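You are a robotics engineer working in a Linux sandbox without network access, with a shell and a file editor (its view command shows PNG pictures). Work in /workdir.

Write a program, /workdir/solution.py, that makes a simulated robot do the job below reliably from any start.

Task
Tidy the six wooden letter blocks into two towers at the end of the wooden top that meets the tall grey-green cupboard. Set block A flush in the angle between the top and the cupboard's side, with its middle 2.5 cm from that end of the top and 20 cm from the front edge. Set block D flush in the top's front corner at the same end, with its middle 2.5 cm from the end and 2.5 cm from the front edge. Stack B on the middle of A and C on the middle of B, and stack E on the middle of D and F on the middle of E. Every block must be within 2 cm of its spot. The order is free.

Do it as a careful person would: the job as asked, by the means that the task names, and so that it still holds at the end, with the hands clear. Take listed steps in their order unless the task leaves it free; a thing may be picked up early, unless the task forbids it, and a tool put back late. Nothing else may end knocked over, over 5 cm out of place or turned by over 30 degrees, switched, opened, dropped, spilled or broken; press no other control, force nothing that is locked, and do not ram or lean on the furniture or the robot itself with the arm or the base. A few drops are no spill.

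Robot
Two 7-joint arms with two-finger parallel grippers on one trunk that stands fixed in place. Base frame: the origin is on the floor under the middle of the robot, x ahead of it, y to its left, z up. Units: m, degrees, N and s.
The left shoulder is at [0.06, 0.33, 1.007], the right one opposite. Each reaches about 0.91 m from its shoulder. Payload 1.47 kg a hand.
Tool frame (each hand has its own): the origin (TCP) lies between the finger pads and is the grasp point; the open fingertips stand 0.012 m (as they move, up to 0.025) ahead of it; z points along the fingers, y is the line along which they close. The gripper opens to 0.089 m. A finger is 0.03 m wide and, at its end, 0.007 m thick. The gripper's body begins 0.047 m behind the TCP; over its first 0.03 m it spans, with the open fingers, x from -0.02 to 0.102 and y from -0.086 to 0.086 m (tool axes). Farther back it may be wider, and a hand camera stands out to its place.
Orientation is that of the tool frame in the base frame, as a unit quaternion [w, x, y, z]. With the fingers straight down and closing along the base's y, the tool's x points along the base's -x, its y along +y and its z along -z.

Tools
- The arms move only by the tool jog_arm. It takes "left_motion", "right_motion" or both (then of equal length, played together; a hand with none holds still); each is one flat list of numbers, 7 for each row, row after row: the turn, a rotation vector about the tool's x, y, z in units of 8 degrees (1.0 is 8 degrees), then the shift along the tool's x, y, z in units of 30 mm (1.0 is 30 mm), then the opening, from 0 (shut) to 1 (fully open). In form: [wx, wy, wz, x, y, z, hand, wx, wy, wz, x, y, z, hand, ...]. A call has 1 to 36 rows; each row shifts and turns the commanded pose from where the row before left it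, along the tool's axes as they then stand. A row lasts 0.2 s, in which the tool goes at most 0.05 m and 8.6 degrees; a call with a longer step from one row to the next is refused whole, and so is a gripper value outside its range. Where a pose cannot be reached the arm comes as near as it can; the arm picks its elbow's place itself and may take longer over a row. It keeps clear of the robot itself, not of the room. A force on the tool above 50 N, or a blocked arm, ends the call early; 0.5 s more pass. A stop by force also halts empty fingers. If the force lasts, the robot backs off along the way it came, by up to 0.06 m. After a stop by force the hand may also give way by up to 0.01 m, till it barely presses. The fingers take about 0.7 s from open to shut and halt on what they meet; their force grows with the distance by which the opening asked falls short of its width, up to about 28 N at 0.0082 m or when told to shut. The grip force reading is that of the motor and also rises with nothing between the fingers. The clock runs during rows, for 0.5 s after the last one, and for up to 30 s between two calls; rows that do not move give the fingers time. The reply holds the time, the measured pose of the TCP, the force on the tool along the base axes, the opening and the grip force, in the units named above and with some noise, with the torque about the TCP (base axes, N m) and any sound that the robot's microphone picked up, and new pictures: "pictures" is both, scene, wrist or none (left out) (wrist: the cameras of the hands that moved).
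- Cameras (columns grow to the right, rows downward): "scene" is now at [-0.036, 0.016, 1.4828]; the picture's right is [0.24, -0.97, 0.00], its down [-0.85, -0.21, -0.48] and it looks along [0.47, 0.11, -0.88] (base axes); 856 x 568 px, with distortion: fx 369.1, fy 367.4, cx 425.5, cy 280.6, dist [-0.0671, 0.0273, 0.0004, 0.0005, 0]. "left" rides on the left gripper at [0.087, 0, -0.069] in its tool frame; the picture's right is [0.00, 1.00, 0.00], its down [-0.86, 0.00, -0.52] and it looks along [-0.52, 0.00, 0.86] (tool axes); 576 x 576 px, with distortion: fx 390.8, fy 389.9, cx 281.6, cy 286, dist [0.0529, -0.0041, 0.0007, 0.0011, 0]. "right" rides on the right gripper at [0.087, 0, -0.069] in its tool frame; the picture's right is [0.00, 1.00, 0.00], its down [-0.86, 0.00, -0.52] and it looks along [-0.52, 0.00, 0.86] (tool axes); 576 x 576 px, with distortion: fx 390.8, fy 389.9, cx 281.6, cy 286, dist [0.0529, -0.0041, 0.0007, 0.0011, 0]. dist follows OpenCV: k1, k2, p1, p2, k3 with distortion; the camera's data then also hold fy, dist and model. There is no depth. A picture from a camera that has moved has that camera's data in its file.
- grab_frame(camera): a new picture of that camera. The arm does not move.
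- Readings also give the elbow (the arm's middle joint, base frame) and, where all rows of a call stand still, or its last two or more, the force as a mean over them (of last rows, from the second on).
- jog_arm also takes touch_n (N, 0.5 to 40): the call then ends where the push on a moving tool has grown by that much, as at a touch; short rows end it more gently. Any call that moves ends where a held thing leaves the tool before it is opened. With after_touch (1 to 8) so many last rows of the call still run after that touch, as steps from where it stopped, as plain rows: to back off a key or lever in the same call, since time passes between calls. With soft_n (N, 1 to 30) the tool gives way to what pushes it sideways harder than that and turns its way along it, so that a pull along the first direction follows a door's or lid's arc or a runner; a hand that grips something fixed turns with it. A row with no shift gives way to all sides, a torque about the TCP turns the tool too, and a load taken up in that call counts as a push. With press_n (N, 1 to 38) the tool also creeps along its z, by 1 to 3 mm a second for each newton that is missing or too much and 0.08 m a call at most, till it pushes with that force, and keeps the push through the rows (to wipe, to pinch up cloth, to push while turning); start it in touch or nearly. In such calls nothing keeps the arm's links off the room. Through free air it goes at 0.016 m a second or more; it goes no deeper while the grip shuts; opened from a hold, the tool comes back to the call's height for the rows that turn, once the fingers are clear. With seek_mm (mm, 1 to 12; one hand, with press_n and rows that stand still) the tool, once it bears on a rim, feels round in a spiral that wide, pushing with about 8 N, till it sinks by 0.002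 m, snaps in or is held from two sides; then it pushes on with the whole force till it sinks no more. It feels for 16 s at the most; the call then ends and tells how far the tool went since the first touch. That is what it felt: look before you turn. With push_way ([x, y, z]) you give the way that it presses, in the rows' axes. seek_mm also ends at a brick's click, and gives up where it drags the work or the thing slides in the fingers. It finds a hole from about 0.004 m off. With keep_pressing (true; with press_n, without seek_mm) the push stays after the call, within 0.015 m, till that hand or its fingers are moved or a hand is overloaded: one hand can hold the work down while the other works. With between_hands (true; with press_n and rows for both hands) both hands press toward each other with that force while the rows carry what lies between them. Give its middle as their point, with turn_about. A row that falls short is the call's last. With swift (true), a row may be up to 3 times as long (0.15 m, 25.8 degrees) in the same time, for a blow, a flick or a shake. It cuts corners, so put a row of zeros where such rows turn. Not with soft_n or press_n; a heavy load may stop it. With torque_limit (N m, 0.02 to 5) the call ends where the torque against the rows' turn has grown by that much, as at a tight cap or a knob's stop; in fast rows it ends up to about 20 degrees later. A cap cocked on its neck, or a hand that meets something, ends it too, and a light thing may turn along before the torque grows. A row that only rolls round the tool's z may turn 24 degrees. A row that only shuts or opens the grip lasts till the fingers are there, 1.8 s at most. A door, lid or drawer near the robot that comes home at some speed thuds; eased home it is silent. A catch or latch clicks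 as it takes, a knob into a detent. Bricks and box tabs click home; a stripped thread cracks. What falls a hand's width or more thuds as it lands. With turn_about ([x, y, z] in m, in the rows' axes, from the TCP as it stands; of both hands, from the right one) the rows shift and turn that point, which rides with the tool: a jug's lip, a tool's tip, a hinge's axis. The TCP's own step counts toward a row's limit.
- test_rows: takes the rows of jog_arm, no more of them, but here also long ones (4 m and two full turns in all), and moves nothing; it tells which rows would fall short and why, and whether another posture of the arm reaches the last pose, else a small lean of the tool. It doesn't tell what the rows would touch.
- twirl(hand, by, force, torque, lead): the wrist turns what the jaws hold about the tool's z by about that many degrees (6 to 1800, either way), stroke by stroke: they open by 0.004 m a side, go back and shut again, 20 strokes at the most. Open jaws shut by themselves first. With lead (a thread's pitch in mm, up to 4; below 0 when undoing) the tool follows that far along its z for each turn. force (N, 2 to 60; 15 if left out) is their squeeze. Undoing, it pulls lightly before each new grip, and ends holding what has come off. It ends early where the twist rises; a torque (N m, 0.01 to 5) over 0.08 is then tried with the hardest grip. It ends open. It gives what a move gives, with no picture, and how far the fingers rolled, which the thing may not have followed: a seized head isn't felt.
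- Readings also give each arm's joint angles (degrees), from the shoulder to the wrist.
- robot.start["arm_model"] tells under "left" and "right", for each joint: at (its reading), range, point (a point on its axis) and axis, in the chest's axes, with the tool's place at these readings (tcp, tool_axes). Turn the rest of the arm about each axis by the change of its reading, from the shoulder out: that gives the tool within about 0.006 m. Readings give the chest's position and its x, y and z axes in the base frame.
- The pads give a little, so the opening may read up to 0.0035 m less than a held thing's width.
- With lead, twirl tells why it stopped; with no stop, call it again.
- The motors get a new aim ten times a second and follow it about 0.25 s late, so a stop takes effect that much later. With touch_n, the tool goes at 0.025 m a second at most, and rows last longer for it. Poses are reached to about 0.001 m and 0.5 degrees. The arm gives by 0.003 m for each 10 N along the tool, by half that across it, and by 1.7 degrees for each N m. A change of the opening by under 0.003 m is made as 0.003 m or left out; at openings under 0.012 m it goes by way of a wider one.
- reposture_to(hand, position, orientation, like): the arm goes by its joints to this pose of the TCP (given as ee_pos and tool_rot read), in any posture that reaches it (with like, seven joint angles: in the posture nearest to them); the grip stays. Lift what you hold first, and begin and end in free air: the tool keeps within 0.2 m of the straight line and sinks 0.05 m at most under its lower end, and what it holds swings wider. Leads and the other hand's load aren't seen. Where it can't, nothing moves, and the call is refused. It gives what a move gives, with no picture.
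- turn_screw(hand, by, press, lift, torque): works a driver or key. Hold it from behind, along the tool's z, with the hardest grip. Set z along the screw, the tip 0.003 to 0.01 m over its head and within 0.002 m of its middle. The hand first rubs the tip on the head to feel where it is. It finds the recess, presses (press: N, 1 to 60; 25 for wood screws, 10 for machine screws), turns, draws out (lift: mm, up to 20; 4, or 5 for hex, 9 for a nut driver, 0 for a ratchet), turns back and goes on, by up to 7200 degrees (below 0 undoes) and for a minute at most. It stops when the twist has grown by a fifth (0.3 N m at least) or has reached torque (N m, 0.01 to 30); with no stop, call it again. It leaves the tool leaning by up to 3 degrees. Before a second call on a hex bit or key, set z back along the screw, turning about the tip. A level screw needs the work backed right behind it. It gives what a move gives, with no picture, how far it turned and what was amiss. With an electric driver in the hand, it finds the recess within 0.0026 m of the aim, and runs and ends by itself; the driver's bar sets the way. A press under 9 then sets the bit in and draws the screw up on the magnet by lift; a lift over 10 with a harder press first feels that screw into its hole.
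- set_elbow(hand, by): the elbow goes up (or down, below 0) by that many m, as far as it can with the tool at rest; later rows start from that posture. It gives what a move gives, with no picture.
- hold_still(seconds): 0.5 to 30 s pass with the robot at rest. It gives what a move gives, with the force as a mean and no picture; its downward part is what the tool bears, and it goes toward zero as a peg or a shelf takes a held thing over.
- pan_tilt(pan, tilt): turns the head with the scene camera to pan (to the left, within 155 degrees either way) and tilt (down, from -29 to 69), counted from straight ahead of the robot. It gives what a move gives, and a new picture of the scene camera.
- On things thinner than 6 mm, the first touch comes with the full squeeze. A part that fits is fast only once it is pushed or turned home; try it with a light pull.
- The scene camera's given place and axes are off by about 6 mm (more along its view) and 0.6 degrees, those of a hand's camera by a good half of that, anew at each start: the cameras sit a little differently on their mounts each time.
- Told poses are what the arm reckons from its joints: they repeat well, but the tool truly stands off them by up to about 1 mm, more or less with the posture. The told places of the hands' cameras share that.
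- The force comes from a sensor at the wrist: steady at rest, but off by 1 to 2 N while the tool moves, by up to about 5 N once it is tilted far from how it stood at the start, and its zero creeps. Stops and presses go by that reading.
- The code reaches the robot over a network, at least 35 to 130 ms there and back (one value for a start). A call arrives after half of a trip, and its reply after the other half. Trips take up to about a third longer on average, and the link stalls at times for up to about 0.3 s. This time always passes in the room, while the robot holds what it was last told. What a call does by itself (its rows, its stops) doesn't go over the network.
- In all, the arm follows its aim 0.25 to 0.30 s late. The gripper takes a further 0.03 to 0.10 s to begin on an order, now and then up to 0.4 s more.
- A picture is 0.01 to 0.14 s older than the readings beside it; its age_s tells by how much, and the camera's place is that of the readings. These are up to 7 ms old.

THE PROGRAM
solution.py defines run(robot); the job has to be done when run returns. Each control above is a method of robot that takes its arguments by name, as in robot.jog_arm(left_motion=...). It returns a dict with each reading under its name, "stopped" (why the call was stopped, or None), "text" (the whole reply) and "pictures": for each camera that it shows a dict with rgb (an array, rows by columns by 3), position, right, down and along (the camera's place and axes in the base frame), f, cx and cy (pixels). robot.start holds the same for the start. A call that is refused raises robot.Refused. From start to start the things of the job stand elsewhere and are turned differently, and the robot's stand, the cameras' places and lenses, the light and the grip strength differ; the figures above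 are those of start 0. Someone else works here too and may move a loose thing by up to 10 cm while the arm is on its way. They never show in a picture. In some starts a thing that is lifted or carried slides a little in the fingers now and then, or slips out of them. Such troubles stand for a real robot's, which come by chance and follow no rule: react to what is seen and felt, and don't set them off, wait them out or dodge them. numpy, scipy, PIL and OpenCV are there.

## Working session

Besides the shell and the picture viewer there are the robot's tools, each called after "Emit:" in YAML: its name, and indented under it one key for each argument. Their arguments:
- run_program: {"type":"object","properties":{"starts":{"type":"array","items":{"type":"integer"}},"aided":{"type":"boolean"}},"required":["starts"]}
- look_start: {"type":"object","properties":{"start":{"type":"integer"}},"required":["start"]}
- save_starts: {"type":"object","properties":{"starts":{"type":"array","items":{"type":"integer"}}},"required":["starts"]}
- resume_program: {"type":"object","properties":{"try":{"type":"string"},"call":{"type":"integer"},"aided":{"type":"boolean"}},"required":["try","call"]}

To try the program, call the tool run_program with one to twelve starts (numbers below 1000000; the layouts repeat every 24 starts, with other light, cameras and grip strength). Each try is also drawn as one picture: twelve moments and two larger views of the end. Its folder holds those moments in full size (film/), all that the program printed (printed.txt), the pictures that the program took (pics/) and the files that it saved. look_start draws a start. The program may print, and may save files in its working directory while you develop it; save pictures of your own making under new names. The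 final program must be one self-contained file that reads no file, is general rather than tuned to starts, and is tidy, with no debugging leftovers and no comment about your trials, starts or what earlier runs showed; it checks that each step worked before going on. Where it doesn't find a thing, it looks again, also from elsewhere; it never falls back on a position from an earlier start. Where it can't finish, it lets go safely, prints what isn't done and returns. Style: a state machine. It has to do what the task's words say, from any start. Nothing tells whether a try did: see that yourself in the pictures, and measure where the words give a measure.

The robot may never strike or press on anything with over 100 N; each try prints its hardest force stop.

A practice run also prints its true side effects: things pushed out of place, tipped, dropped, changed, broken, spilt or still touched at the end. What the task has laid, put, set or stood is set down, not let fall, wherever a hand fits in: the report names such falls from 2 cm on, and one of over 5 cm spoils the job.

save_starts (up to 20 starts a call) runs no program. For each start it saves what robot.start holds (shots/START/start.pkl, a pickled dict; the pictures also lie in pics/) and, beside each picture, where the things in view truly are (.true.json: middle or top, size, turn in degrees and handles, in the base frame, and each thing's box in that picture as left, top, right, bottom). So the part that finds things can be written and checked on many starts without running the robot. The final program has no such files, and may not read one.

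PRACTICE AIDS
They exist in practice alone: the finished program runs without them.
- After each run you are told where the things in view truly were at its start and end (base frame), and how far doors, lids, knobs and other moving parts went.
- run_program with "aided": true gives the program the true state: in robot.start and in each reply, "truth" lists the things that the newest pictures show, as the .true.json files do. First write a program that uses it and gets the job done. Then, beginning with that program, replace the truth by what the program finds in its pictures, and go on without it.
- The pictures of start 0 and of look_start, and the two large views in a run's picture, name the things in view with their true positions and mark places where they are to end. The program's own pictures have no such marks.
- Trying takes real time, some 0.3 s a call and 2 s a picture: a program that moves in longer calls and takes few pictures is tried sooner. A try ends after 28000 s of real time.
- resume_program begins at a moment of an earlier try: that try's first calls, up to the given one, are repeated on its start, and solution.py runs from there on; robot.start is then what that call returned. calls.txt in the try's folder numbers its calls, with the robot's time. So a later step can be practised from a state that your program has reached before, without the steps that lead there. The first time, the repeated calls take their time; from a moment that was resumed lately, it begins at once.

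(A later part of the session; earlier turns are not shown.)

Emit:
run_program:
  starts: [913352,483990,976999,138322,139041,187790,389281,369746,501528,690876,800139,613746]

```text
start 913352: the program ran to its end; ended at 262 s after 110 calls; force stops 0; side effects: none; picture: runs/040_start913352/film.png
truly, at the start (base frame, m): letter block middle [0.659, 0.135, 0.87], turned -94.0 degrees; letter block middle [0.662, -0.041, 0.87], turned -6.0 degrees; letter block middle [0.531, -0.022, 0.87], turned 162.0 degrees; letter block middle [0.53, 0.146, 0.87], turned 90.0 degrees; letter block middle [0.668, 0.058, 0.87], turned 169.0 degrees; letter block middle [0.548, 0.047, 0.87], turned 100.0 degrees; bath thermometer power button middle [0.54, 0.645, 0.875], slid to -0.0 (shut 0.0, open 0.002); bath thermometer middle [0.54, 0.686, 0.862], turned 90.0 degrees; fresh nappy middle [0.55, 0.48, 0.861]; baby scale tare button middle [0.644, 0.43, 0.877], slid to -0.0 (shut 0.0, open 0.002)
truly, at the end (base frame, m): letter block middle [0.658, -0.248, 0.87], turned 180.0 degrees; letter block middle [0.658, -0.248, 0.91], turned -90.0 degrees; letter block middle [0.658, -0.248, 0.95], turned 180.0 degrees; letter block middle [0.481, -0.247, 0.87], turned 89.0 degrees; letter block middle [0.481, -0.247, 0.91], turned 90.0 degrees; letter block middle [0.481, -0.245, 0.95], turned 90.0 degrees; linen cupboard door middle [0.588, -0.534, 1.07], turned to 0.0 degrees (shut 0.0, open 100.0); fresh nappy middle [0.55, 0.48, 0.861]; used nappy middle [0.56, 0.3, 0.877]; bath thermometer power button middle [0.54, 0.645, 0.875], slid to -0.0 (shut 0.0, open 0.002); bath thermometer middle [0.54, 0.686, 0.862], turned 90.0 degrees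; baby scale tare button middle [0.644, 0.43, 0.877], slid to -0.0 (shut 0.0, open 0.002)
truly, parts that move: bath thermometer power button slides from 0 (shut) to 2 (open) mm: -0 at the start, -0 to -0 on the way, -0 at the end; baby scale tare button slides from 0 (shut) to 2 (open) mm: -0 at the start, -0 to -0 on the way, -0 at the end; linen cupboard door turns from 0 (shut) to 100 (open) degrees: 0 at the start, 0 to 0 on the way, 0 at the end; wipes warmer power button slides from 0 (shut) to 2 (open) mm: -0 at the start, -0 to -0 on the way, -0 at the end; wipes warmer lid turns from 0 (shut) to 105 (open) degrees: -0 at the start, -0 to -0 on the way, -0 at the end; cleaning cupboard door turns from 0 (shut) to 100 (open) degrees: 0 at the start, 0 to 0 on the way, 0 at the end
Both towers stand.

start 483990: the program ran to its end; ended at 306 s after 129 calls; force stops 0; side effects: none; picture: runs/040_start483990/film.png
truly, at the start (base frame, m): letter block middle [0.6, 0.204, 0.87], turned 90.0 degrees; letter block middle [0.6, 0.024, 0.87], turned 90.0 degrees; letter block middle [0.475, 0.006, 0.87], turned -146.0 degrees; letter block middle [0.48, 0.204, 0.87], turned 90.0 degrees; letter block middle [0.619, 0.106, 0.87], turned -62.0 degrees; letter block middle [0.497, 0.123, 0.87], turned -169.0 degrees; used nappy middle [0.51, 0.35, 0.877]; baby scale tare button middle [0.594, 0.48, 0.877], slid to -0.0 (shut 0.0, open 0.002); fresh nappy middle [0.5, 0.53, 0.861]; wipes warmer power button middle [0.711, 0.13, 0.87], slid to -0.0 (shut 0.0, open 0.002); linen cupboard door middle [0.538, -0.484, 1.07], turned to 0.0 degrees (shut 0.0, open 100.0); wipes warmer lid middle [0.789, 0.06, 0.959], turned to -0.0 degrees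 (shut 0.0, open 105.0)
truly, at the end (base frame, m): letter block middle [0.604, -0.202, 0.87], turned -91.0 degrees; letter block middle [0.604, -0.201, 0.91], turned 90.0 degrees; letter block middle [0.605, -0.201, 0.95], turned 180.0 degrees; letter block middle [0.43, -0.201, 0.87], turned 89.0 degrees; letter block middle [0.431, -0.2, 0.91], turned -90.0 degrees; letter block middle [0.432, -0.201, 0.95], turned 179.0 degrees; linen cupboard door middle [0.538, -0.484, 1.07], turned to 0.0 degrees (shut 0.0, open 100.0); fresh nappy middle [0.5, 0.53, 0.861]; used nappy middle [0.51, 0.35, 0.877]; baby scale tare button middle [0.594, 0.48, 0.877], slid to -0.0 (shut 0.0, open 0.002); bath thermometer middle [0.49, 0.736, 0.862], turned 90.0 degrees
truly, parts that move: baby scale tare button slides from 0 (shut) to 2 (open) mm: -0 at the start, -0 to -0 on the way, -0 at the end; wipes warmer power button slides from 0 (shut) to 2 (open) mm: -0 at the start, -0 to -0 on the way, -0 at the end; linen cupboard door turns from 0 (shut) to 100 (open) degrees: 0 at the start, 0 to 0 on the way, 0 at the end; wipes warmer lid turns from 0 (shut) to 105 (open) degrees: -0 at the start, -0 to -0 on the way, -0 at the end; bath thermometer power button slides from 0 (shut) to 2 (open) mm: -0 at the start, -0 to -0 on the way, -0 at the end; cleaning cupboard door turns from 0 (shut) to 100 (open) degrees: 0 at the start, 0 to 0 on the way, 0 at the end
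Block C slipped out of the fingers.
Both towers stand.

start 976999: the program ran to its end; ended at 326 s after 135 calls; force stops 0; side effects: none; picture: runs/040_start976999/film.png
truly, at the start (base frame, m): letter block middle [0.6, 0.24, 0.87], turned 90.0 degrees; letter block middle [0.6, 0.06, 0.87], turned 90.0 degrees; letter block middle [0.48, 0.06, 0.87], turned 90.0 degrees; letter block middle [0.48, 0.24, 0.87], turned 90.0 degrees; letter block middle [0.593, 0.157, 0.87], turned 54.0 degrees; letter block middle [0.504, 0.169, 0.87], turned -41.0 degrees; bath thermometer power button middle [0.49, 0.695, 0.875], slid to -0.0 (shut 0.0, open 0.002); bath thermometer middle [0.49, 0.736, 0.862], turned 90.0 degrees; fresh nappy middle [0.5, 0.53, 0.861]; linen cupboard door middle [0.538, -0.484, 1.07], turned to 0.0 degrees (shut 0.0, open 100.0); baby scale tare button middle [0.594, 0.48, 0.877], slid to -0.0 (shut 0.0, open 0.002)
truly, at the end (base frame, m): letter block middle [0.607, -0.197, 0.87], turned -90.0 degrees; letter block middle [0.607, -0.197, 0.91], turned 0.0 degrees; letter block middle [0.608, -0.195, 0.95], turned 0.0 degrees; letter block middle [0.43, -0.197, 0.87], turned 0.0 degrees; letter block middle [0.431, -0.197, 0.91], turned 0.0 degrees; letter block middle [0.431, -0.197, 0.95], turned -90.0 degrees; linen cupboard door middle [0.538, -0.484, 1.07], turned to 0.0 degrees (shut 0.0, open 100.0); fresh nappy middle [0.5, 0.53, 0.861]; used nappy middle [0.51, 0.35, 0.877]; baby scale tare button middle [0.594, 0.48, 0.877], slid to -0.0 (shut 0.0, open 0.002); bath thermometer middle [0.49, 0.736, 0.862], turned 90.0 degrees
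truly, parts that move: bath thermometer power button slides from 0 (shut) to 2 (open) mm: -0 at the start, -0 to -0 on the way, -0 at the end; linen cupboard door turns from 0 (shut) to 100 (open) degrees: 0 at the start, 0 to 0 on the way, 0 at the end; baby scale tare button slides from 0 (shut) to 2 (open) mm: -0 at the start, -0 to -0 on the way, -0 at the end; wipes warmer power button slides from 0 (shut) to 2 (open) mm: -0 at the start, -0 to -0 on the way, -0 at the end; wipes warmer lid turns from 0 (shut) to 105 (open) degrees: -0 at the start, -0 to -0 on the way, -0 at the end; cleaning cupboard door turns from 0 (shut) to 100 (open) degrees: 0 at the start, 0 to 0 on the way, 0 at the end; top care drawer slides from 0 (shut) to 376 (open) mm: 0 at the start, 0 to 0 on the way, 0 at the end
Both towers stand.

start 138322: the program ran to its end; ended at 269 s after 111 calls; force stops 0; side effects: none; picture: runs/040_start138322/film.png
truly, at the start (base frame, m): letter block middle [0.605, 0.177, 0.87], turned -86.0 degrees; letter block middle [0.6, 0.014, 0.87], turned 90.0 degrees; letter block middle [0.48, 0.014, 0.87], turned 90.0 degrees; letter block middle [0.48, 0.194, 0.87], turned 90.0 degrees; letter block middle [0.605, 0.093, 0.87], turned 50.0 degrees; letter block middle [0.507, 0.095, 0.87], turned -129.0 degrees; used nappy middle [0.51, 0.35, 0.877]; linen cupboard door middle [0.538, -0.484, 1.07], turned to 0.0 degrees (shut 0.0, open 100.0); wipes warmer power button middle [0.711, 0.13, 0.87], slid to -0.0 (shut 0.0, open 0.002)
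truly, at the end (base frame, m): letter block middle [0.606, -0.198, 0.87], turned 90.0 degrees; letter block middle [0.606, -0.198, 0.91], turned 90.0 degrees; letter block middle [0.606, -0.197, 0.95], turned 90.0 degrees; letter block middle [0.431, -0.198, 0.87], turned 90.0 degrees; letter block middle [0.432, -0.199, 0.91], turned 0.0 degrees; letter block middle [0.431, -0.197, 0.95], turned -180.0 degrees; linen cupboard door middle [0.538, -0.484, 1.07], turned to 0.0 degrees (shut 0.0, open 100.0); fresh nappy middle [0.5, 0.53, 0.861]; used nappy middle [0.51, 0.35, 0.877]; baby scale tare button middle [0.594, 0.48, 0.877], slid to -0.0 (shut 0.0, open 0.002); bath thermometer middle [0.49, 0.736, 0.862], turned 90.0 degrees; folded bath towel middle [0.724, -0.382, 1.032], turned -90.0 degrees
truly, parts that move: linen cupboard door turns from 0 (shut) to 100 (open) degrees: 0 at the start, 0 to 0 on the way, 0 at the end; wipes warmer power button slides from 0 (shut) to 2 (open) mm: -0 at the start, -0 to -0 on the way, -0 at the end; baby scale tare button slides from 0 (shut) to 2 (open) mm: -0 at the start, -0 to -0 on the way, -0 at the end; wipes warmer lid turns from 0 (shut) to 105 (open) degrees: -0 at the start, -0 to -0 on the way, -0 at the end; bath thermometer power button slides from 0 (shut) to 2 (open) mm: -0 at the start, -0 to -0 on the way, -0 at the end; cleaning cupboard door turns from 0 (shut) to 100 (open) degrees: 0 at the start, 0 to 0 on the way, 0 at the end
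Both towers stand.

start 139041: the program ran to its end; ended at 272 s after 112 calls; force stops 0; side effects: none; picture: runs/040_start139041/film.png
truly, at the start (base frame, m): letter block middle [0.6, 0.307, 0.87], turned 90.0 degrees; letter block middle [0.6, 0.127, 0.87], turned 90.0 degrees; letter block middle [0.48, 0.127, 0.87], turned 90.0 degrees; letter block middle [0.48, 0.307, 0.87], turned 90.0 degrees; letter block middle [0.61, 0.217, 0.87], turned 90.0 degrees; letter block middle [0.504, 0.235, 0.87], turned 154.0 degrees; used nappy middle [0.51, 0.4, 0.877]; fresh nappy middle [0.5, 0.58, 0.861]; baby scale tare button middle [0.594, 0.53, 0.877], slid to -0.0 (shut 0.0, open 0.002); bath thermometer power button middle [0.49, 0.745, 0.875], slid to -0.0 (shut 0.0, open 0.002); linen cupboard door middle [0.538, -0.434, 1.07], turned to 0.0 degrees (shut 0.0, open 100.0); bath thermometer middle [0.49, 0.786, 0.862], turned 90.0 degrees; baby scale middle [0.754, 0.62, 0.901], turned -90.0 degrees; wipes warmer power button middle [0.711, 0.18, 0.87], slid to -0.0 (shut 0.0, open 0.002)
truly, at the end (base frame, m): letter block middle [0.607, -0.146, 0.87], turned 0.0 degrees; letter block middle [0.607, -0.146, 0.91], turned 90.0 degrees; letter block middle [0.608, -0.146, 0.95], turned 180.0 degrees; letter block middle [0.432, -0.149, 0.87], turned 0.0 degrees; letter block middle [0.432, -0.149, 0.91], turned 90.0 degrees; letter block middle [0.432, -0.149, 0.95], turned 90.0 degrees; linen cupboard door middle [0.538, -0.434, 1.07], turned to 0.0 degrees (shut 0.0, open 100.0); used nappy middle [0.51, 0.4, 0.877]; fresh nappy middle [0.5, 0.58, 0.861]; baby scale tare button middle [0.594, 0.53, 0.877], slid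 to -0.0 (shut 0.0, open 0.002)
truly, parts that move: baby scale tare button slides from 0 (shut) to 2 (open) mm: -0 at the start, -0 to -0 on the way, -0 at the end; bath thermometer power button slides from 0 (shut) to 2 (open) mm: -0 at the start, -0 to -0 on the way, -0 at the end; linen cupboard door turns from 0 (shut) to 100 (open) degrees: 0 at the start, 0 to 0 on the way, 0 at the end; wipes warmer power button slides from 0 (shut) to 2 (open) mm: -0 at the start, -0 to -0 on the way, -0 at the end; wipes warmer lid turns from 0 (shut) to 105 (open) degrees: -0 at the start, -0 to -0 on the way, -0 at the end; top care drawer slides from 0 (shut) to 376 (open) mm: 0 at the start, 0 to 0 on the way, 0 at the end; cleaning cupboard door turns from 0 (shut) to 100 (open) degrees: 0 at the start, 0 to 0 on the way, 0 at the end
Both towers stand.

start 187790: the program ran to its end; ended at 290 s after 129 calls; force stops 0; side effects: none; picture: runs/040_start187790/film.png
truly, at the start (base frame, m): letter block middle [0.55, 0.238, 0.87], turned 90.0 degrees; letter block middle [0.533, 0.068, 0.87], turned 83.0 degrees; letter block middle [0.43, 0.058, 0.87], turned 90.0 degrees; letter block middle [0.43, 0.238, 0.87], turned 90.0 degrees; letter block middle [0.56, 0.148, 0.87], turned 90.0 degrees; letter block middle [0.431, 0.134, 0.87], turned 6.0 degrees; used nappy middle [0.46, 0.4, 0.877]; linen cupboard door middle [0.488, -0.434, 1.07], turned to 0.0 degrees (shut 0.0, open 100.0); wipes warmer power button middle [0.661, 0.18, 0.87], slid to -0.0 (shut 0.0, open 0.002)
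truly, at the end (base frame, m): letter block middle [0.557, -0.149, 0.87], turned 0.0 degrees; letter block middle [0.557, -0.149, 0.91], turned 90.0 degrees; letter block middle [0.558, -0.149, 0.95], turned 90.0 degrees; letter block middle [0.381, -0.15, 0.87], turned 90.0 degrees; letter block middle [0.382, -0.15, 0.91], turned 90.0 degrees; letter block middle [0.382, -0.148, 0.95], turned 0.0 degrees; linen cupboard door middle [0.488, -0.434, 1.07], turned to 0.0 degrees (shut 0.0, open 100.0); used nappy middle [0.46, 0.4, 0.877]; fresh nappy middle [0.45, 0.58, 0.861]; baby scale tare button middle [0.544, 0.53, 0.877], slid to -0.0 (shut 0.0, open 0.002); folded bath towel middle [0.674, -0.332, 1.032], turned -90.0 degrees; bath thermometer middle [0.44, 0.786, 0.862], turned 90.0 degrees; folded bath towel middle [0.677, -0.329, 0.97], turned -89.0 degrees; folded bath towel middle [0.677, -0.333, 0.908], turned -91.0 degrees
truly, parts that move: linen cupboard door turns from 0 (shut) to 100 (open) degrees: 0 at the start, 0 to 0 on the way, 0 at the end; wipes warmer power button slides from 0 (shut) to 2 (open) mm: -0 at the start, -0 to -0 on the way, -0 at the end; baby scale tare button slides from 0 (shut) to 2 (open) mm: -0 at the start, -0 to -0 on the way, -0 at the end; bath thermometer power button slides from 0 (shut) to 2 (open) mm: -0 at the start, -0 to -0 on the way, -0 at the end; wipes warmer lid turns from 0 (shut) to 105 (open) degrees: -0 at the start, -0 to -0 on the way, -0 at the end; cleaning cupboard door turns from 0 (shut) to 100 (open) degrees: 0 at the start, 0 to 0 on the way, 0 at the end
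Block A slipped out of the fingers.
Both towers stand.

start 389281: the program ran to its end; ended at 490 s after 193 calls; force stops 0; side effects: none; picture: runs/040_start389281/film.png
truly, at the start (base frame, m): letter block middle [0.602, 0.294, 0.87], turned -107.0 degrees; letter block middle [0.6, 0.101, 0.87], turned 90.0 degrees; letter block middle [0.496, 0.099, 0.87], turned -170.0 degrees; letter block middle [0.48, 0.281, 0.87], turned 90.0 degrees; letter block middle [0.61, 0.191, 0.87], turned 90.0 degrees; letter block middle [0.509, 0.198, 0.87], turned 137.0 degrees; used nappy middle [0.51, 0.4, 0.877]; baby scale tare button middle [0.594, 0.53, 0.877], slid to -0.0 (shut 0.0, open 0.002); fresh nappy middle [0.5, 0.58, 0.861]; wipes warmer power button middle [0.711, 0.18, 0.87], slid to -0.0 (shut 0.0, open 0.002)
truly, at the end (base frame, m): letter block middle [0.607, -0.148, 0.87], turned 90.0 degrees; letter block middle [0.608, -0.147, 0.91], turned 90.0 degrees; letter block middle [0.608, -0.147, 0.95], turned 180.0 degrees; letter block middle [0.432, -0.148, 0.87], turned 0.0 degrees; letter block middle [0.432, -0.15, 0.91], turned 90.0 degrees; letter block middle [0.432, -0.151, 0.95], turned -90.0 degrees; linen cupboard door middle [0.538, -0.434, 1.07], turned to 0.0 degrees (shut 0.0, open 100.0); used nappy middle [0.51, 0.4, 0.877]; fresh nappy middle [0.5, 0.58, 0.861]; baby scale tare button middle [0.594, 0.53, 0.877], slid to -0.0 (shut 0.0, open 0.002)
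truly, parts that move: baby scale tare button slides from 0 (shut) to 2 (open) mm: -0 at the start, -0 to -0 on the way, -0 at the end; wipes warmer power button slides from 0 (shut) to 2 (open) mm: -0 at the start, -0 to -0 on the way, -0 at the end; linen cupboard door turns from 0 (shut) to 100 (open) degrees: 0 at the start, 0 to 0 on the way, 0 at the end; wipes warmer lid turns from 0 (shut) to 105 (open) degrees: -0 at the start, -0 to -0 on the way, -0 at the end; bath thermometer power button slides from 0 (shut) to 2 (open) mm: -0 at the start, -0 to -0 on the way, -0 at the end; cleaning cupboard door turns from 0 (shut) to 100 (open) degrees: 0 at the start, 0 to 0 on the way, 0 at the end
Block B slipped out of the fingers.
Block F slipped out of the fingers.
Both towers stand.

start 369746: the program ran to its end; ended at 380 s after 164 calls; force stops 0; side effects: none; picture: runs/040_start369746/film.png
truly, at the start (base frame, m): letter block middle [0.65, 0.121, 0.87], turned 90.0 degrees; letter block middle [0.643, -0.042, 0.87], turned 125.0 degrees; letter block middle [0.53, -0.059, 0.87], turned 90.0 degrees; letter block middle [0.53, 0.121, 0.87], turned 90.0 degrees; letter block middle [0.647, 0.037, 0.87], turned -170.0 degrees; letter block middle [0.549, 0.022, 0.87], turned 111.0 degrees; bath thermometer power button middle [0.54, 0.645, 0.875], slid to -0.0 (shut 0.0, open 0.002); bath thermometer middle [0.54, 0.686, 0.862], turned 90.0 degrees; fresh nappy middle [0.55, 0.48, 0.861]; linen cupboard door middle [0.588, -0.534, 1.07], turned to 0.0 degrees (shut 0.0, open 100.0); baby scale tare button middle [0.644, 0.43, 0.877], slid to -0.0 (shut 0.0, open 0.002); used nappy middle [0.56, 0.3, 0.877]
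truly, at the end (base frame, m): letter block middle [0.656, -0.247, 0.87], turned 0.0 degrees; letter block middle [0.657, -0.246, 0.91], turned 90.0 degrees; letter block middle [0.658, -0.246, 0.95], turned 90.0 degrees; letter block middle [0.482, -0.247, 0.87], turned 90.0 degrees; letter block middle [0.482, -0.247, 0.91], turned 179.0 degrees; letter block middle [0.481, -0.247, 0.95], turned -180.0 degrees; linen cupboard door middle [0.588, -0.534, 1.07], turned to 0.0 degrees (shut 0.0, open 100.0); fresh nappy middle [0.55, 0.48, 0.861]; used nappy middle [0.56, 0.3, 0.877]; bath thermometer power button middle [0.54, 0.645, 0.875], slid to -0.0 (shut 0.0, open 0.002); bath thermometer middle [0.54, 0.686, 0.862], turned 90.0 degrees; baby scale tare button middle [0.644, 0.43, 0.877], slid to -0.0 (shut 0.0, open 0.002)
truly, parts that move: bath thermometer power button slides from 0 (shut) to 2 (open) mm: -0 at the start, -0 to -0 on the way, -0 at the end; linen cupboard door turns from 0 (shut) to 100 (open) degrees: 0 at the start, 0 to 0 on the way, 0 at the end; baby scale tare button slides from 0 (shut) to 2 (open) mm: -0 at the start, -0 to -0 on the way, -0 at the end; wipes warmer power button slides from 0 (shut) to 2 (open) mm: -0 at the start, -0 to -0 on the way, -0 at the end; wipes warmer lid turns from 0 (shut) to 105 (open) degrees: -0 at the start, -0 to -0 on the way, -0 at the end; cleaning cupboard door turns from 0 (shut) to 100 (open) degrees: 0 at the start, 0 to 0 on the way, 0 at the end
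Block F slipped out of the fingers.
Block F slipped out of the fingers.
Both towers stand.

start 501528: the program ran to its end; ended at 703 s after 280 calls; force stops 0; side effects: none; picture: runs/040_start501528/film.png
truly, at the start (base frame, m): letter block middle [0.55, 0.247, 0.87], turned 90.0 degrees; letter block middle [0.55, 0.067, 0.87], turned 90.0 degrees; letter block middle [0.429, 0.074, 0.87], turned -12.0 degrees; letter block middle [0.43, 0.247, 0.87], turned 90.0 degrees; letter block middle [0.542, 0.138, 0.87], turned 111.0 degrees; letter block middle [0.428, 0.159, 0.87], turned -123.0 degrees; used nappy middle [0.46, 0.4, 0.877]; linen cupboard door middle [0.488, -0.434, 1.07], turned to 0.0 degrees (shut 0.0, open 100.0); wipes warmer power button middle [0.661, 0.18, 0.87], slid to -0.0 (shut 0.0, open 0.002); baby scale tare button middle [0.544, 0.53, 0.877], slid to -0.0 (shut 0.0, open 0.002); fresh nappy middle [0.45, 0.58, 0.861]; wipes warmer lid middle [0.739, 0.11, 0.959], turned to -0.0 degrees (shut 0.0, open 105.0); wipes warmer middle [0.738, 0.11, 0.901], turned -90.0 degrees
truly, at the end (base frame, m): letter block middle [0.555, -0.147, 0.87], turned 0.0 degrees; letter block middle [0.555, -0.148, 0.91], turned 0.0 degrees; letter block middle [0.555, -0.148, 0.95], turned 0.0 degrees; letter block middle [0.381, -0.148, 0.87], turned 90.0 degrees; letter block middle [0.38, -0.148, 0.91], turned 180.0 degrees; letter block middle [0.38, -0.148, 0.95], turned 179.0 degrees; linen cupboard door middle [0.488, -0.434, 1.07], turned to 0.0 degrees (shut 0.0, open 100.0); used nappy middle [0.46, 0.4, 0.877]; fresh nappy middle [0.45, 0.58, 0.861]; baby scale tare button middle [0.544, 0.53, 0.877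], slid to -0.0 (shut 0.0, open 0.002); folded bath towel middle [0.674, -0.332, 1.032], turned -90.0 degrees; bath thermometer middle [0.44, 0.786, 0.862], turned 90.0 degrees; folded bath towel middle [0.677, -0.329, 0.97], turned -90.0 degrees; folded bath towel middle [0.677, -0.333, 0.908], turned -91.0 degrees
truly, parts that move: linen cupboard door turns from 0 (shut) to 100 (open) degrees: 0 at the start, 0 to 0 on the way, 0 at the end; wipes warmer power button slides from 0 (shut) to 2 (open) mm: -0 at the start, -0 to -0 on the way, -0 at the end; baby scale tare button slides from 0 (shut) to 2 (open) mm: -0 at the start, -0 to -0 on the way, -0 at the end; wipes warmer lid turns from 0 (shut) to 105 (open) degrees: -0 at the start, -0 to -0 on the way, -0 at the end; bath thermometer power button slides from 0 (shut) to 2 (open) mm: -0 at the start, -0 to -0 on the way, -0 at the end; cleaning cupboard door turns from 0 (shut) to 100 (open) degrees: 0 at the start, 0 to 0 on the way, 0 at the end
Block E slipped out of the fingers.
Block E slipped out of the fingers.
Block E slipped out of the fingers.
Block F slipped out of the fingers.
Both towers stand.

start 690876: the program ran to its end; ended at 412 s after 164 calls; force stops 0; side effects: none; picture: runs/040_start690876/film.png
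truly, at the start (base frame, m): letter block middle [0.55, 0.282, 0.87], turned 90.0 degrees; letter block middle [0.55, 0.102, 0.87], turned 90.0 degrees; letter block middle [0.416, 0.1, 0.87], turned 178.0 degrees; letter block middle [0.43, 0.282, 0.87], turned 90.0 degrees; letter block middle [0.573, 0.18, 0.87], turned 142.0 degrees; letter block middle [0.44, 0.192, 0.87], turned 90.0 degrees; used nappy middle [0.46, 0.4, 0.877]; linen cupboard door middle [0.488, -0.434, 1.07], turned to 0.0 degrees (shut 0.0, open 100.0); baby scale tare button middle [0.544, 0.53, 0.877], slid to -0.0 (shut 0.0, open 0.002); fresh nappy middle [0.45, 0.58, 0.861]; wipes warmer power button middle [0.661, 0.18, 0.87], slid to -0.0 (shut 0.0, open 0.002); wipes warmer lid middle [0.739, 0.11, 0.959], turned to -0.0 degrees (shut 0.0, open 105.0); wipes warmer middle [0.737, 0.11, 0.901], turned -90.0 degrees
truly, at the end (base frame, m): letter block middle [0.555, -0.147, 0.87], turned -90.0 degrees; letter block middle [0.555, -0.147, 0.91], turned 90.0 degrees; letter block middle [0.556, -0.147, 0.95], turned 180.0 degrees; letter block middle [0.38, -0.148, 0.87], turned 0.0 degrees; letter block middle [0.38, -0.148, 0.91], turned 90.0 degrees; letter block middle [0.381, -0.149, 0.95], turned 90.0 degrees; linen cupboard door middle [0.488, -0.434, 1.07], turned to 0.0 degrees (shut 0.0, open 100.0); used nappy middle [0.46, 0.4, 0.877]; fresh nappy middle [0.45, 0.58, 0.861]; baby scale tare button middle [0.544, 0.53, 0.877], slid to -0.0 (shut 0.0, open 0.002); folded bath towel middle [0.674, -0.332, 1.032], turned -90.0 degrees; bath thermometer middle [0.44, 0.786, 0.862], turned 90.0 degrees; folded bath towel middle [0.677, -0.329, 0.97], turned -89.0 degrees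; folded bath towel middle [0.677, -0.333, 0.908], turned -91.0 degrees
truly, parts that move: linen cupboard door turns from 0 (shut) to 100 (open) degrees: 0 at the start, 0 to 0 on the way, 0 at the end; baby scale tare button slides from 0 (shut) to 2 (open) mm: -0 at the start, -0 to -0 on the way, -0 at the end; wipes warmer power button slides from 0 (shut) to 2 (open) mm: -0 at the start, -0 to -0 on the way, -0 at the end; wipes warmer lid turns from 0 (shut) to 105 (open) degrees: -0 at the start, -0 to -0 on the way, -0 at the end; bath thermometer power button slides from 0 (shut) to 2 (open) mm: -0 at the start, -0 to -0 on the way, -0 at the end; cleaning cupboard door turns from 0 (shut) to 100 (open) degrees: 0 at the start, 0 to 0 on the way, 0 at the end
Block C slipped out of the fingers.
Block E slipped out of the fingers.
Both towers stand.

start 800139: the program ran to its end; ended at 612 s after 219 calls; force stops 0; side effects: none; picture: runs/040_start800139/film.png
truly, at the start (base frame, m): letter block middle [0.75, 0.179, 0.87], turned 90.0 degrees; letter block middle [0.75, -0.001, 0.87], turned 90.0 degrees; letter block middle [0.638, 0.012, 0.87], turned 104.0 degrees; letter block middle [0.63, 0.179, 0.87], turned 90.0 degrees; letter block middle [0.76, 0.089, 0.87], turned 90.0 degrees; letter block middle [0.632, 0.075, 0.87], turned -165.0 degrees; used nappy middle [0.66, 0.3, 0.877]
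truly, at the end (base frame, m): letter block middle [0.754, -0.248, 0.87], turned 0.0 degrees; letter block middle [0.754, -0.247, 0.91], turned 16.0 degrees; letter block middle [0.755, -0.248, 0.95], turned 110.0 degrees; letter block middle [0.58, -0.248, 0.87], turned 90.0 degrees; letter block middle [0.581, -0.247, 0.91], turned 90.0 degrees; letter block middle [0.58, -0.246, 0.95], turned 180.0 degrees; linen cupboard door middle [0.688, -0.534, 1.07], turned to 0.0 degrees (shut 0.0, open 100.0); fresh nappy middle [0.65, 0.48, 0.861]
truly, parts that move: linen cupboard door turns from 0 (shut) to 100 (open) degrees: 0 at the start, 0 to 0 on the way, 0 at the end; wipes warmer power button slides from 0 (shut) to 2 (open) mm: -0 at the start, -0 to -0 on the way, -0 at the end; wipes warmer lid turns from 0 (shut) to 105 (open) degrees: -0 at the start, -0 to -0 on the way, -0 at the end; baby scale tare button slides from 0 (shut) to 2 (open) mm: -0 at the start, -0 to -0 on the way, -0 at the end; bath thermometer power button slides from 0 (shut) to 2 (open) mm: -0 at the start, -0 to -0 on the way, -0 at the end; top care drawer slides from 0 (shut) to 376 (open) mm: 0 at the start, 0 to 0 on the way, 0 at the end; cleaning cupboard door turns from 0 (shut) to 100 (open) degrees: 0 at the start, 0 to 0 on the way, 0 at the end
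Block A slipped out of the fingers.
Block B slipped out of the fingers.
Block C slipped out of the fingers.
Block F slipped out of the fingers.
Both towers stand.

start 613746: the program ran to its end; ended at 314 s after 132 calls; force stops 0; side effects: none; picture: runs/040_start613746/film.png
truly, at the start (base frame, m): letter block middle [0.6, 0.21, 0.87], turned 90.0 degrees; letter block middle [0.617, 0.014, 0.87], turned -158.0 degrees; letter block middle [0.48, 0.03, 0.87], turned 90.0 degrees; letter block middle [0.48, 0.21, 0.87], turned 90.0 degrees; letter block middle [0.599, 0.101, 0.87], turned 119.0 degrees; letter block middle [0.49, 0.12, 0.87], turned 90.0 degrees; bath thermometer power button middle [0.49, 0.695, 0.875], slid to -0.0 (shut 0.0, open 0.002); bath thermometer middle [0.49, 0.736, 0.862], turned 90.0 degrees; fresh nappy middle [0.5, 0.53, 0.861]; baby scale tare button middle [0.594, 0.48, 0.877], slid to -0.0 (shut 0.0, open 0.002); used nappy middle [0.51, 0.35, 0.877]; linen cupboard door middle [0.538, -0.484, 1.07], turned to 0.0 degrees (shut 0.0, open 100.0)
truly, at the end (base frame, m): letter block middle [0.606, -0.198, 0.87], turned -180.0 degrees; letter block middle [0.606, -0.196, 0.91], turned 180.0 degrees; letter block middle [0.605, -0.195, 0.95], turned 90.0 degrees; letter block middle [0.431, -0.199, 0.87], turned 90.0 degrees; letter block middle [0.43, -0.199, 0.91], turned 90.0 degrees; letter block middle [0.431, -0.199, 0.95], turned 90.0 degrees; linen cupboard door middle [0.538, -0.484, 1.07], turned to 0.0 degrees (shut 0.0, open 100.0); fresh nappy middle [0.5, 0.53, 0.861]; used nappy middle [0.51, 0.35, 0.877]; baby scale tare button middle [0.594, 0.48, 0.877], slid to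 -0.0 (shut 0.0, open 0.002)
truly, parts that move: bath thermometer power button slides from 0 (shut) to 2 (open) mm: -0 at the start, -0 to -0 on the way, -0 at the end; baby scale tare button slides from 0 (shut) to 2 (open) mm: -0 at the start, -0 to -0 on the way, -0 at the end; linen cupboard door turns from 0 (shut) to 100 (open) degrees: 0 at the start, 0 to 0 on the way, 0 at the end; wipes warmer power button slides from 0 (shut) to 2 (open) mm: -0 at the start, -0 to -0 on the way, -0 at the end; wipes warmer lid turns from 0 (shut) to 105 (open) degrees: -0 at the start, -0 to -0 on the way, -0 at the end; cleaning cupboard door turns from 0 (shut) to 100 (open) degrees: 0 at the start, 0 to 0 on the way, 0 at the end
Block F slipped out of the fingers.
Both towers stand.
```

```bash
cd /workdir; cat > dev/t41.py <<'EOF'
import numpy as np
# start: cupboard door middle (x, y), then A..F (x, y, turn) as reported at the end of runs 039 and 040
R = """314207 638 -484 707 -198 4 707 -199 8 707 -198 106 531 -197 90 530 -197 0 531 -198 90
330471 488 -484 557 -196 90 558 -196 90 559 -196 90 382 -197 0 383 -198 90 383 -197 -90
75574 538 -484 605 -198 -90 605 -197 -180 606 -197 -90 430 -198 90 431 -198 90 432 -198 0
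924869 538 -434 607 -149 180 607 -148 90 607 -148 -90 432 -149 0 432 -149 90 432 -150 180
399068 488 -434 556 -147 0 556 -148 0 557 -148 90 382 -152 90 381 -152 -180 381 -153 -180
54781 488 -434 555 -150 -180 556 -150 0 556 -151 90 381 -149 90 381 -149 90 381 -148 0
928696 488 -484 557 -197 0 557 -197 180 558 -197 180 382 -196 0 382 -196 90 382 -196 -90
184673 638 -484 707 -198 0 707 -198 -82 708 -198 -74 531 -198 90 532 -197 90 532 -197 90
642772 488 -434 556 -149 0 556 -151 90 556 -150 -180 381 -151 0 381 -151 0 380 -151 90
471069 538 -384 605 -97 -90 605 -96 90 604 -97 90 430 -97 0 430 -96 90 430 -97 -180
422851 638 -484 706 -197 0 708 -197 -82 709 -197 12 532 -198 90 531 -198 -180 532 -197 90
893315 538 -484 607 -198 -90 607 -197 90 607 -197 90 433 -199 90 433 -199 90 432 -200 -90
913352 588 -534 658 -248 180 658 -248 -90 658 -248 180 481 -247 89 481 -247 90 481 -245 90
483990 538 -484 604 -202 -91 604 -201 90 605 -201 180 430 -201 89 431 -200 -90 432 -201 179
976999 538 -484 607 -197 -90 607 -197 0 608 -195 0 430 -197 0 431 -197 0 431 -197 -90
138322 538 -484 606 -198 90 606 -198 90 606 -197 90 431 -198 90 432 -199 0 431 -197 -180
139041 538 -434 607 -146 0 607 -146 90 608 -146 180 432 -149 0 432 -149 90 432 -149 90
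187790 488 -434 557 -149 0 557 -149 90 558 -149 90 381 -150 90 382 -150 90 382 -148 0
389281 538 -434 607 -148 90 608 -147 90 608 -147 180 432 -148 0 432 -150 90 432 -151 -90
369746 588 -534 656 -247 0 657 -246 90 658 -246 90 482 -247 90 482 -247 179 481 -247 -180
501528 488 -434 555 -147 0 555 -148 0 555 -148 0 381 -148 90 380 -148 180 380 -148 179
690876 488 -434 555 -147 -90 555 -147 90 556 -147 180 380 -148 0 380 -148 90 381 -149 90
800139 688 -534 754 -248 0 754 -247 16 755 -248 110 580 -248 90 581 -247 90 580 -246 180
613746 538 -484 606 -198 -180 606 -196 180 605 -195 90 431 -199 90 430 -199 90 431 -199 90"""
T=np.array([l.split() for l in R.split('\n')],float); door=T[:,1:3]; B=T[:,3:].reshape(-1,6,3)
spots=door[:,None]+np.array([[62,289]]*3+[[-113,289]]*3)
d=np.linalg.norm(B[...,:2]-spots,axis=-1); tw=np.abs((B[...,2]+45)%90-45)
print('tries',len(T),'layouts',len(set(T[:,0]%24)),'worst mm',d.max(0).round(1),'worst twist',tw.max(0))
EOF
python3 dev/t41.py
for r in 030 031 036 039 040; do echo -n "$r: "; grep -c slipped runs/${r}_*/printed.txt | awk -F: '{n+=$2; t+=($2>0)} END{print NR" tries, "t" with slips, "n" slips"}'; done
grep -L "Both towers stand" runs/039_*/printed.txt runs/040_*/printed.txt; grep -l "Not done" runs/039_*/printed.txt runs/040_*/printed.txt
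diff <(cat dev/src_v1/50_arm.py dev/src_v1/60_hands.py) <(cat dev/src/50_arm.py dev/src/60_hands.py) | grep -c '^[<>]'; cmp solution.py runs/040_start613746/solution.py && cmp solution.py runs/039_start314207/solution.py && echo "solution.py is the file that ran"
```

```text
tries 24 layouts 24 worst mm [ 8.5  8.5  9.2  9.9  9.2 10. ] worst twist [ 4. 16. 20.  1.  1.  1.]
030: 12 tries, 2 with slips, 7 slips
031: 12 tries, 6 with slips, 11 slips
036: 12 tries, 4 with slips, 9 slips
039: 12 tries, 7 with slips, 9 slips
040: 12 tries, 8 with slips, 17 slips
66
solution.py is the file that ran
```

View /workdir/runs/040_start800139/film.png

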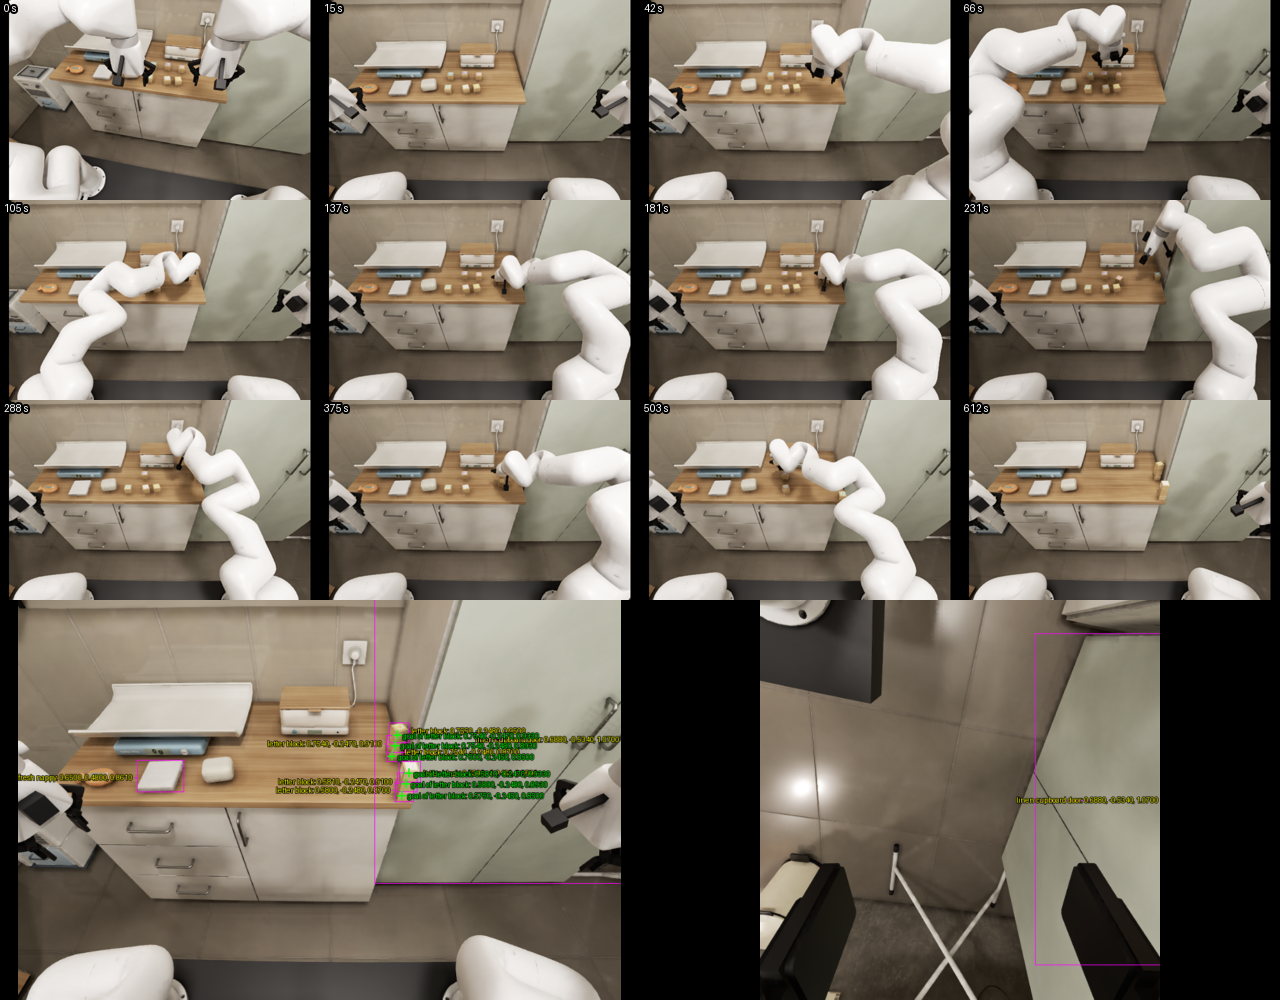

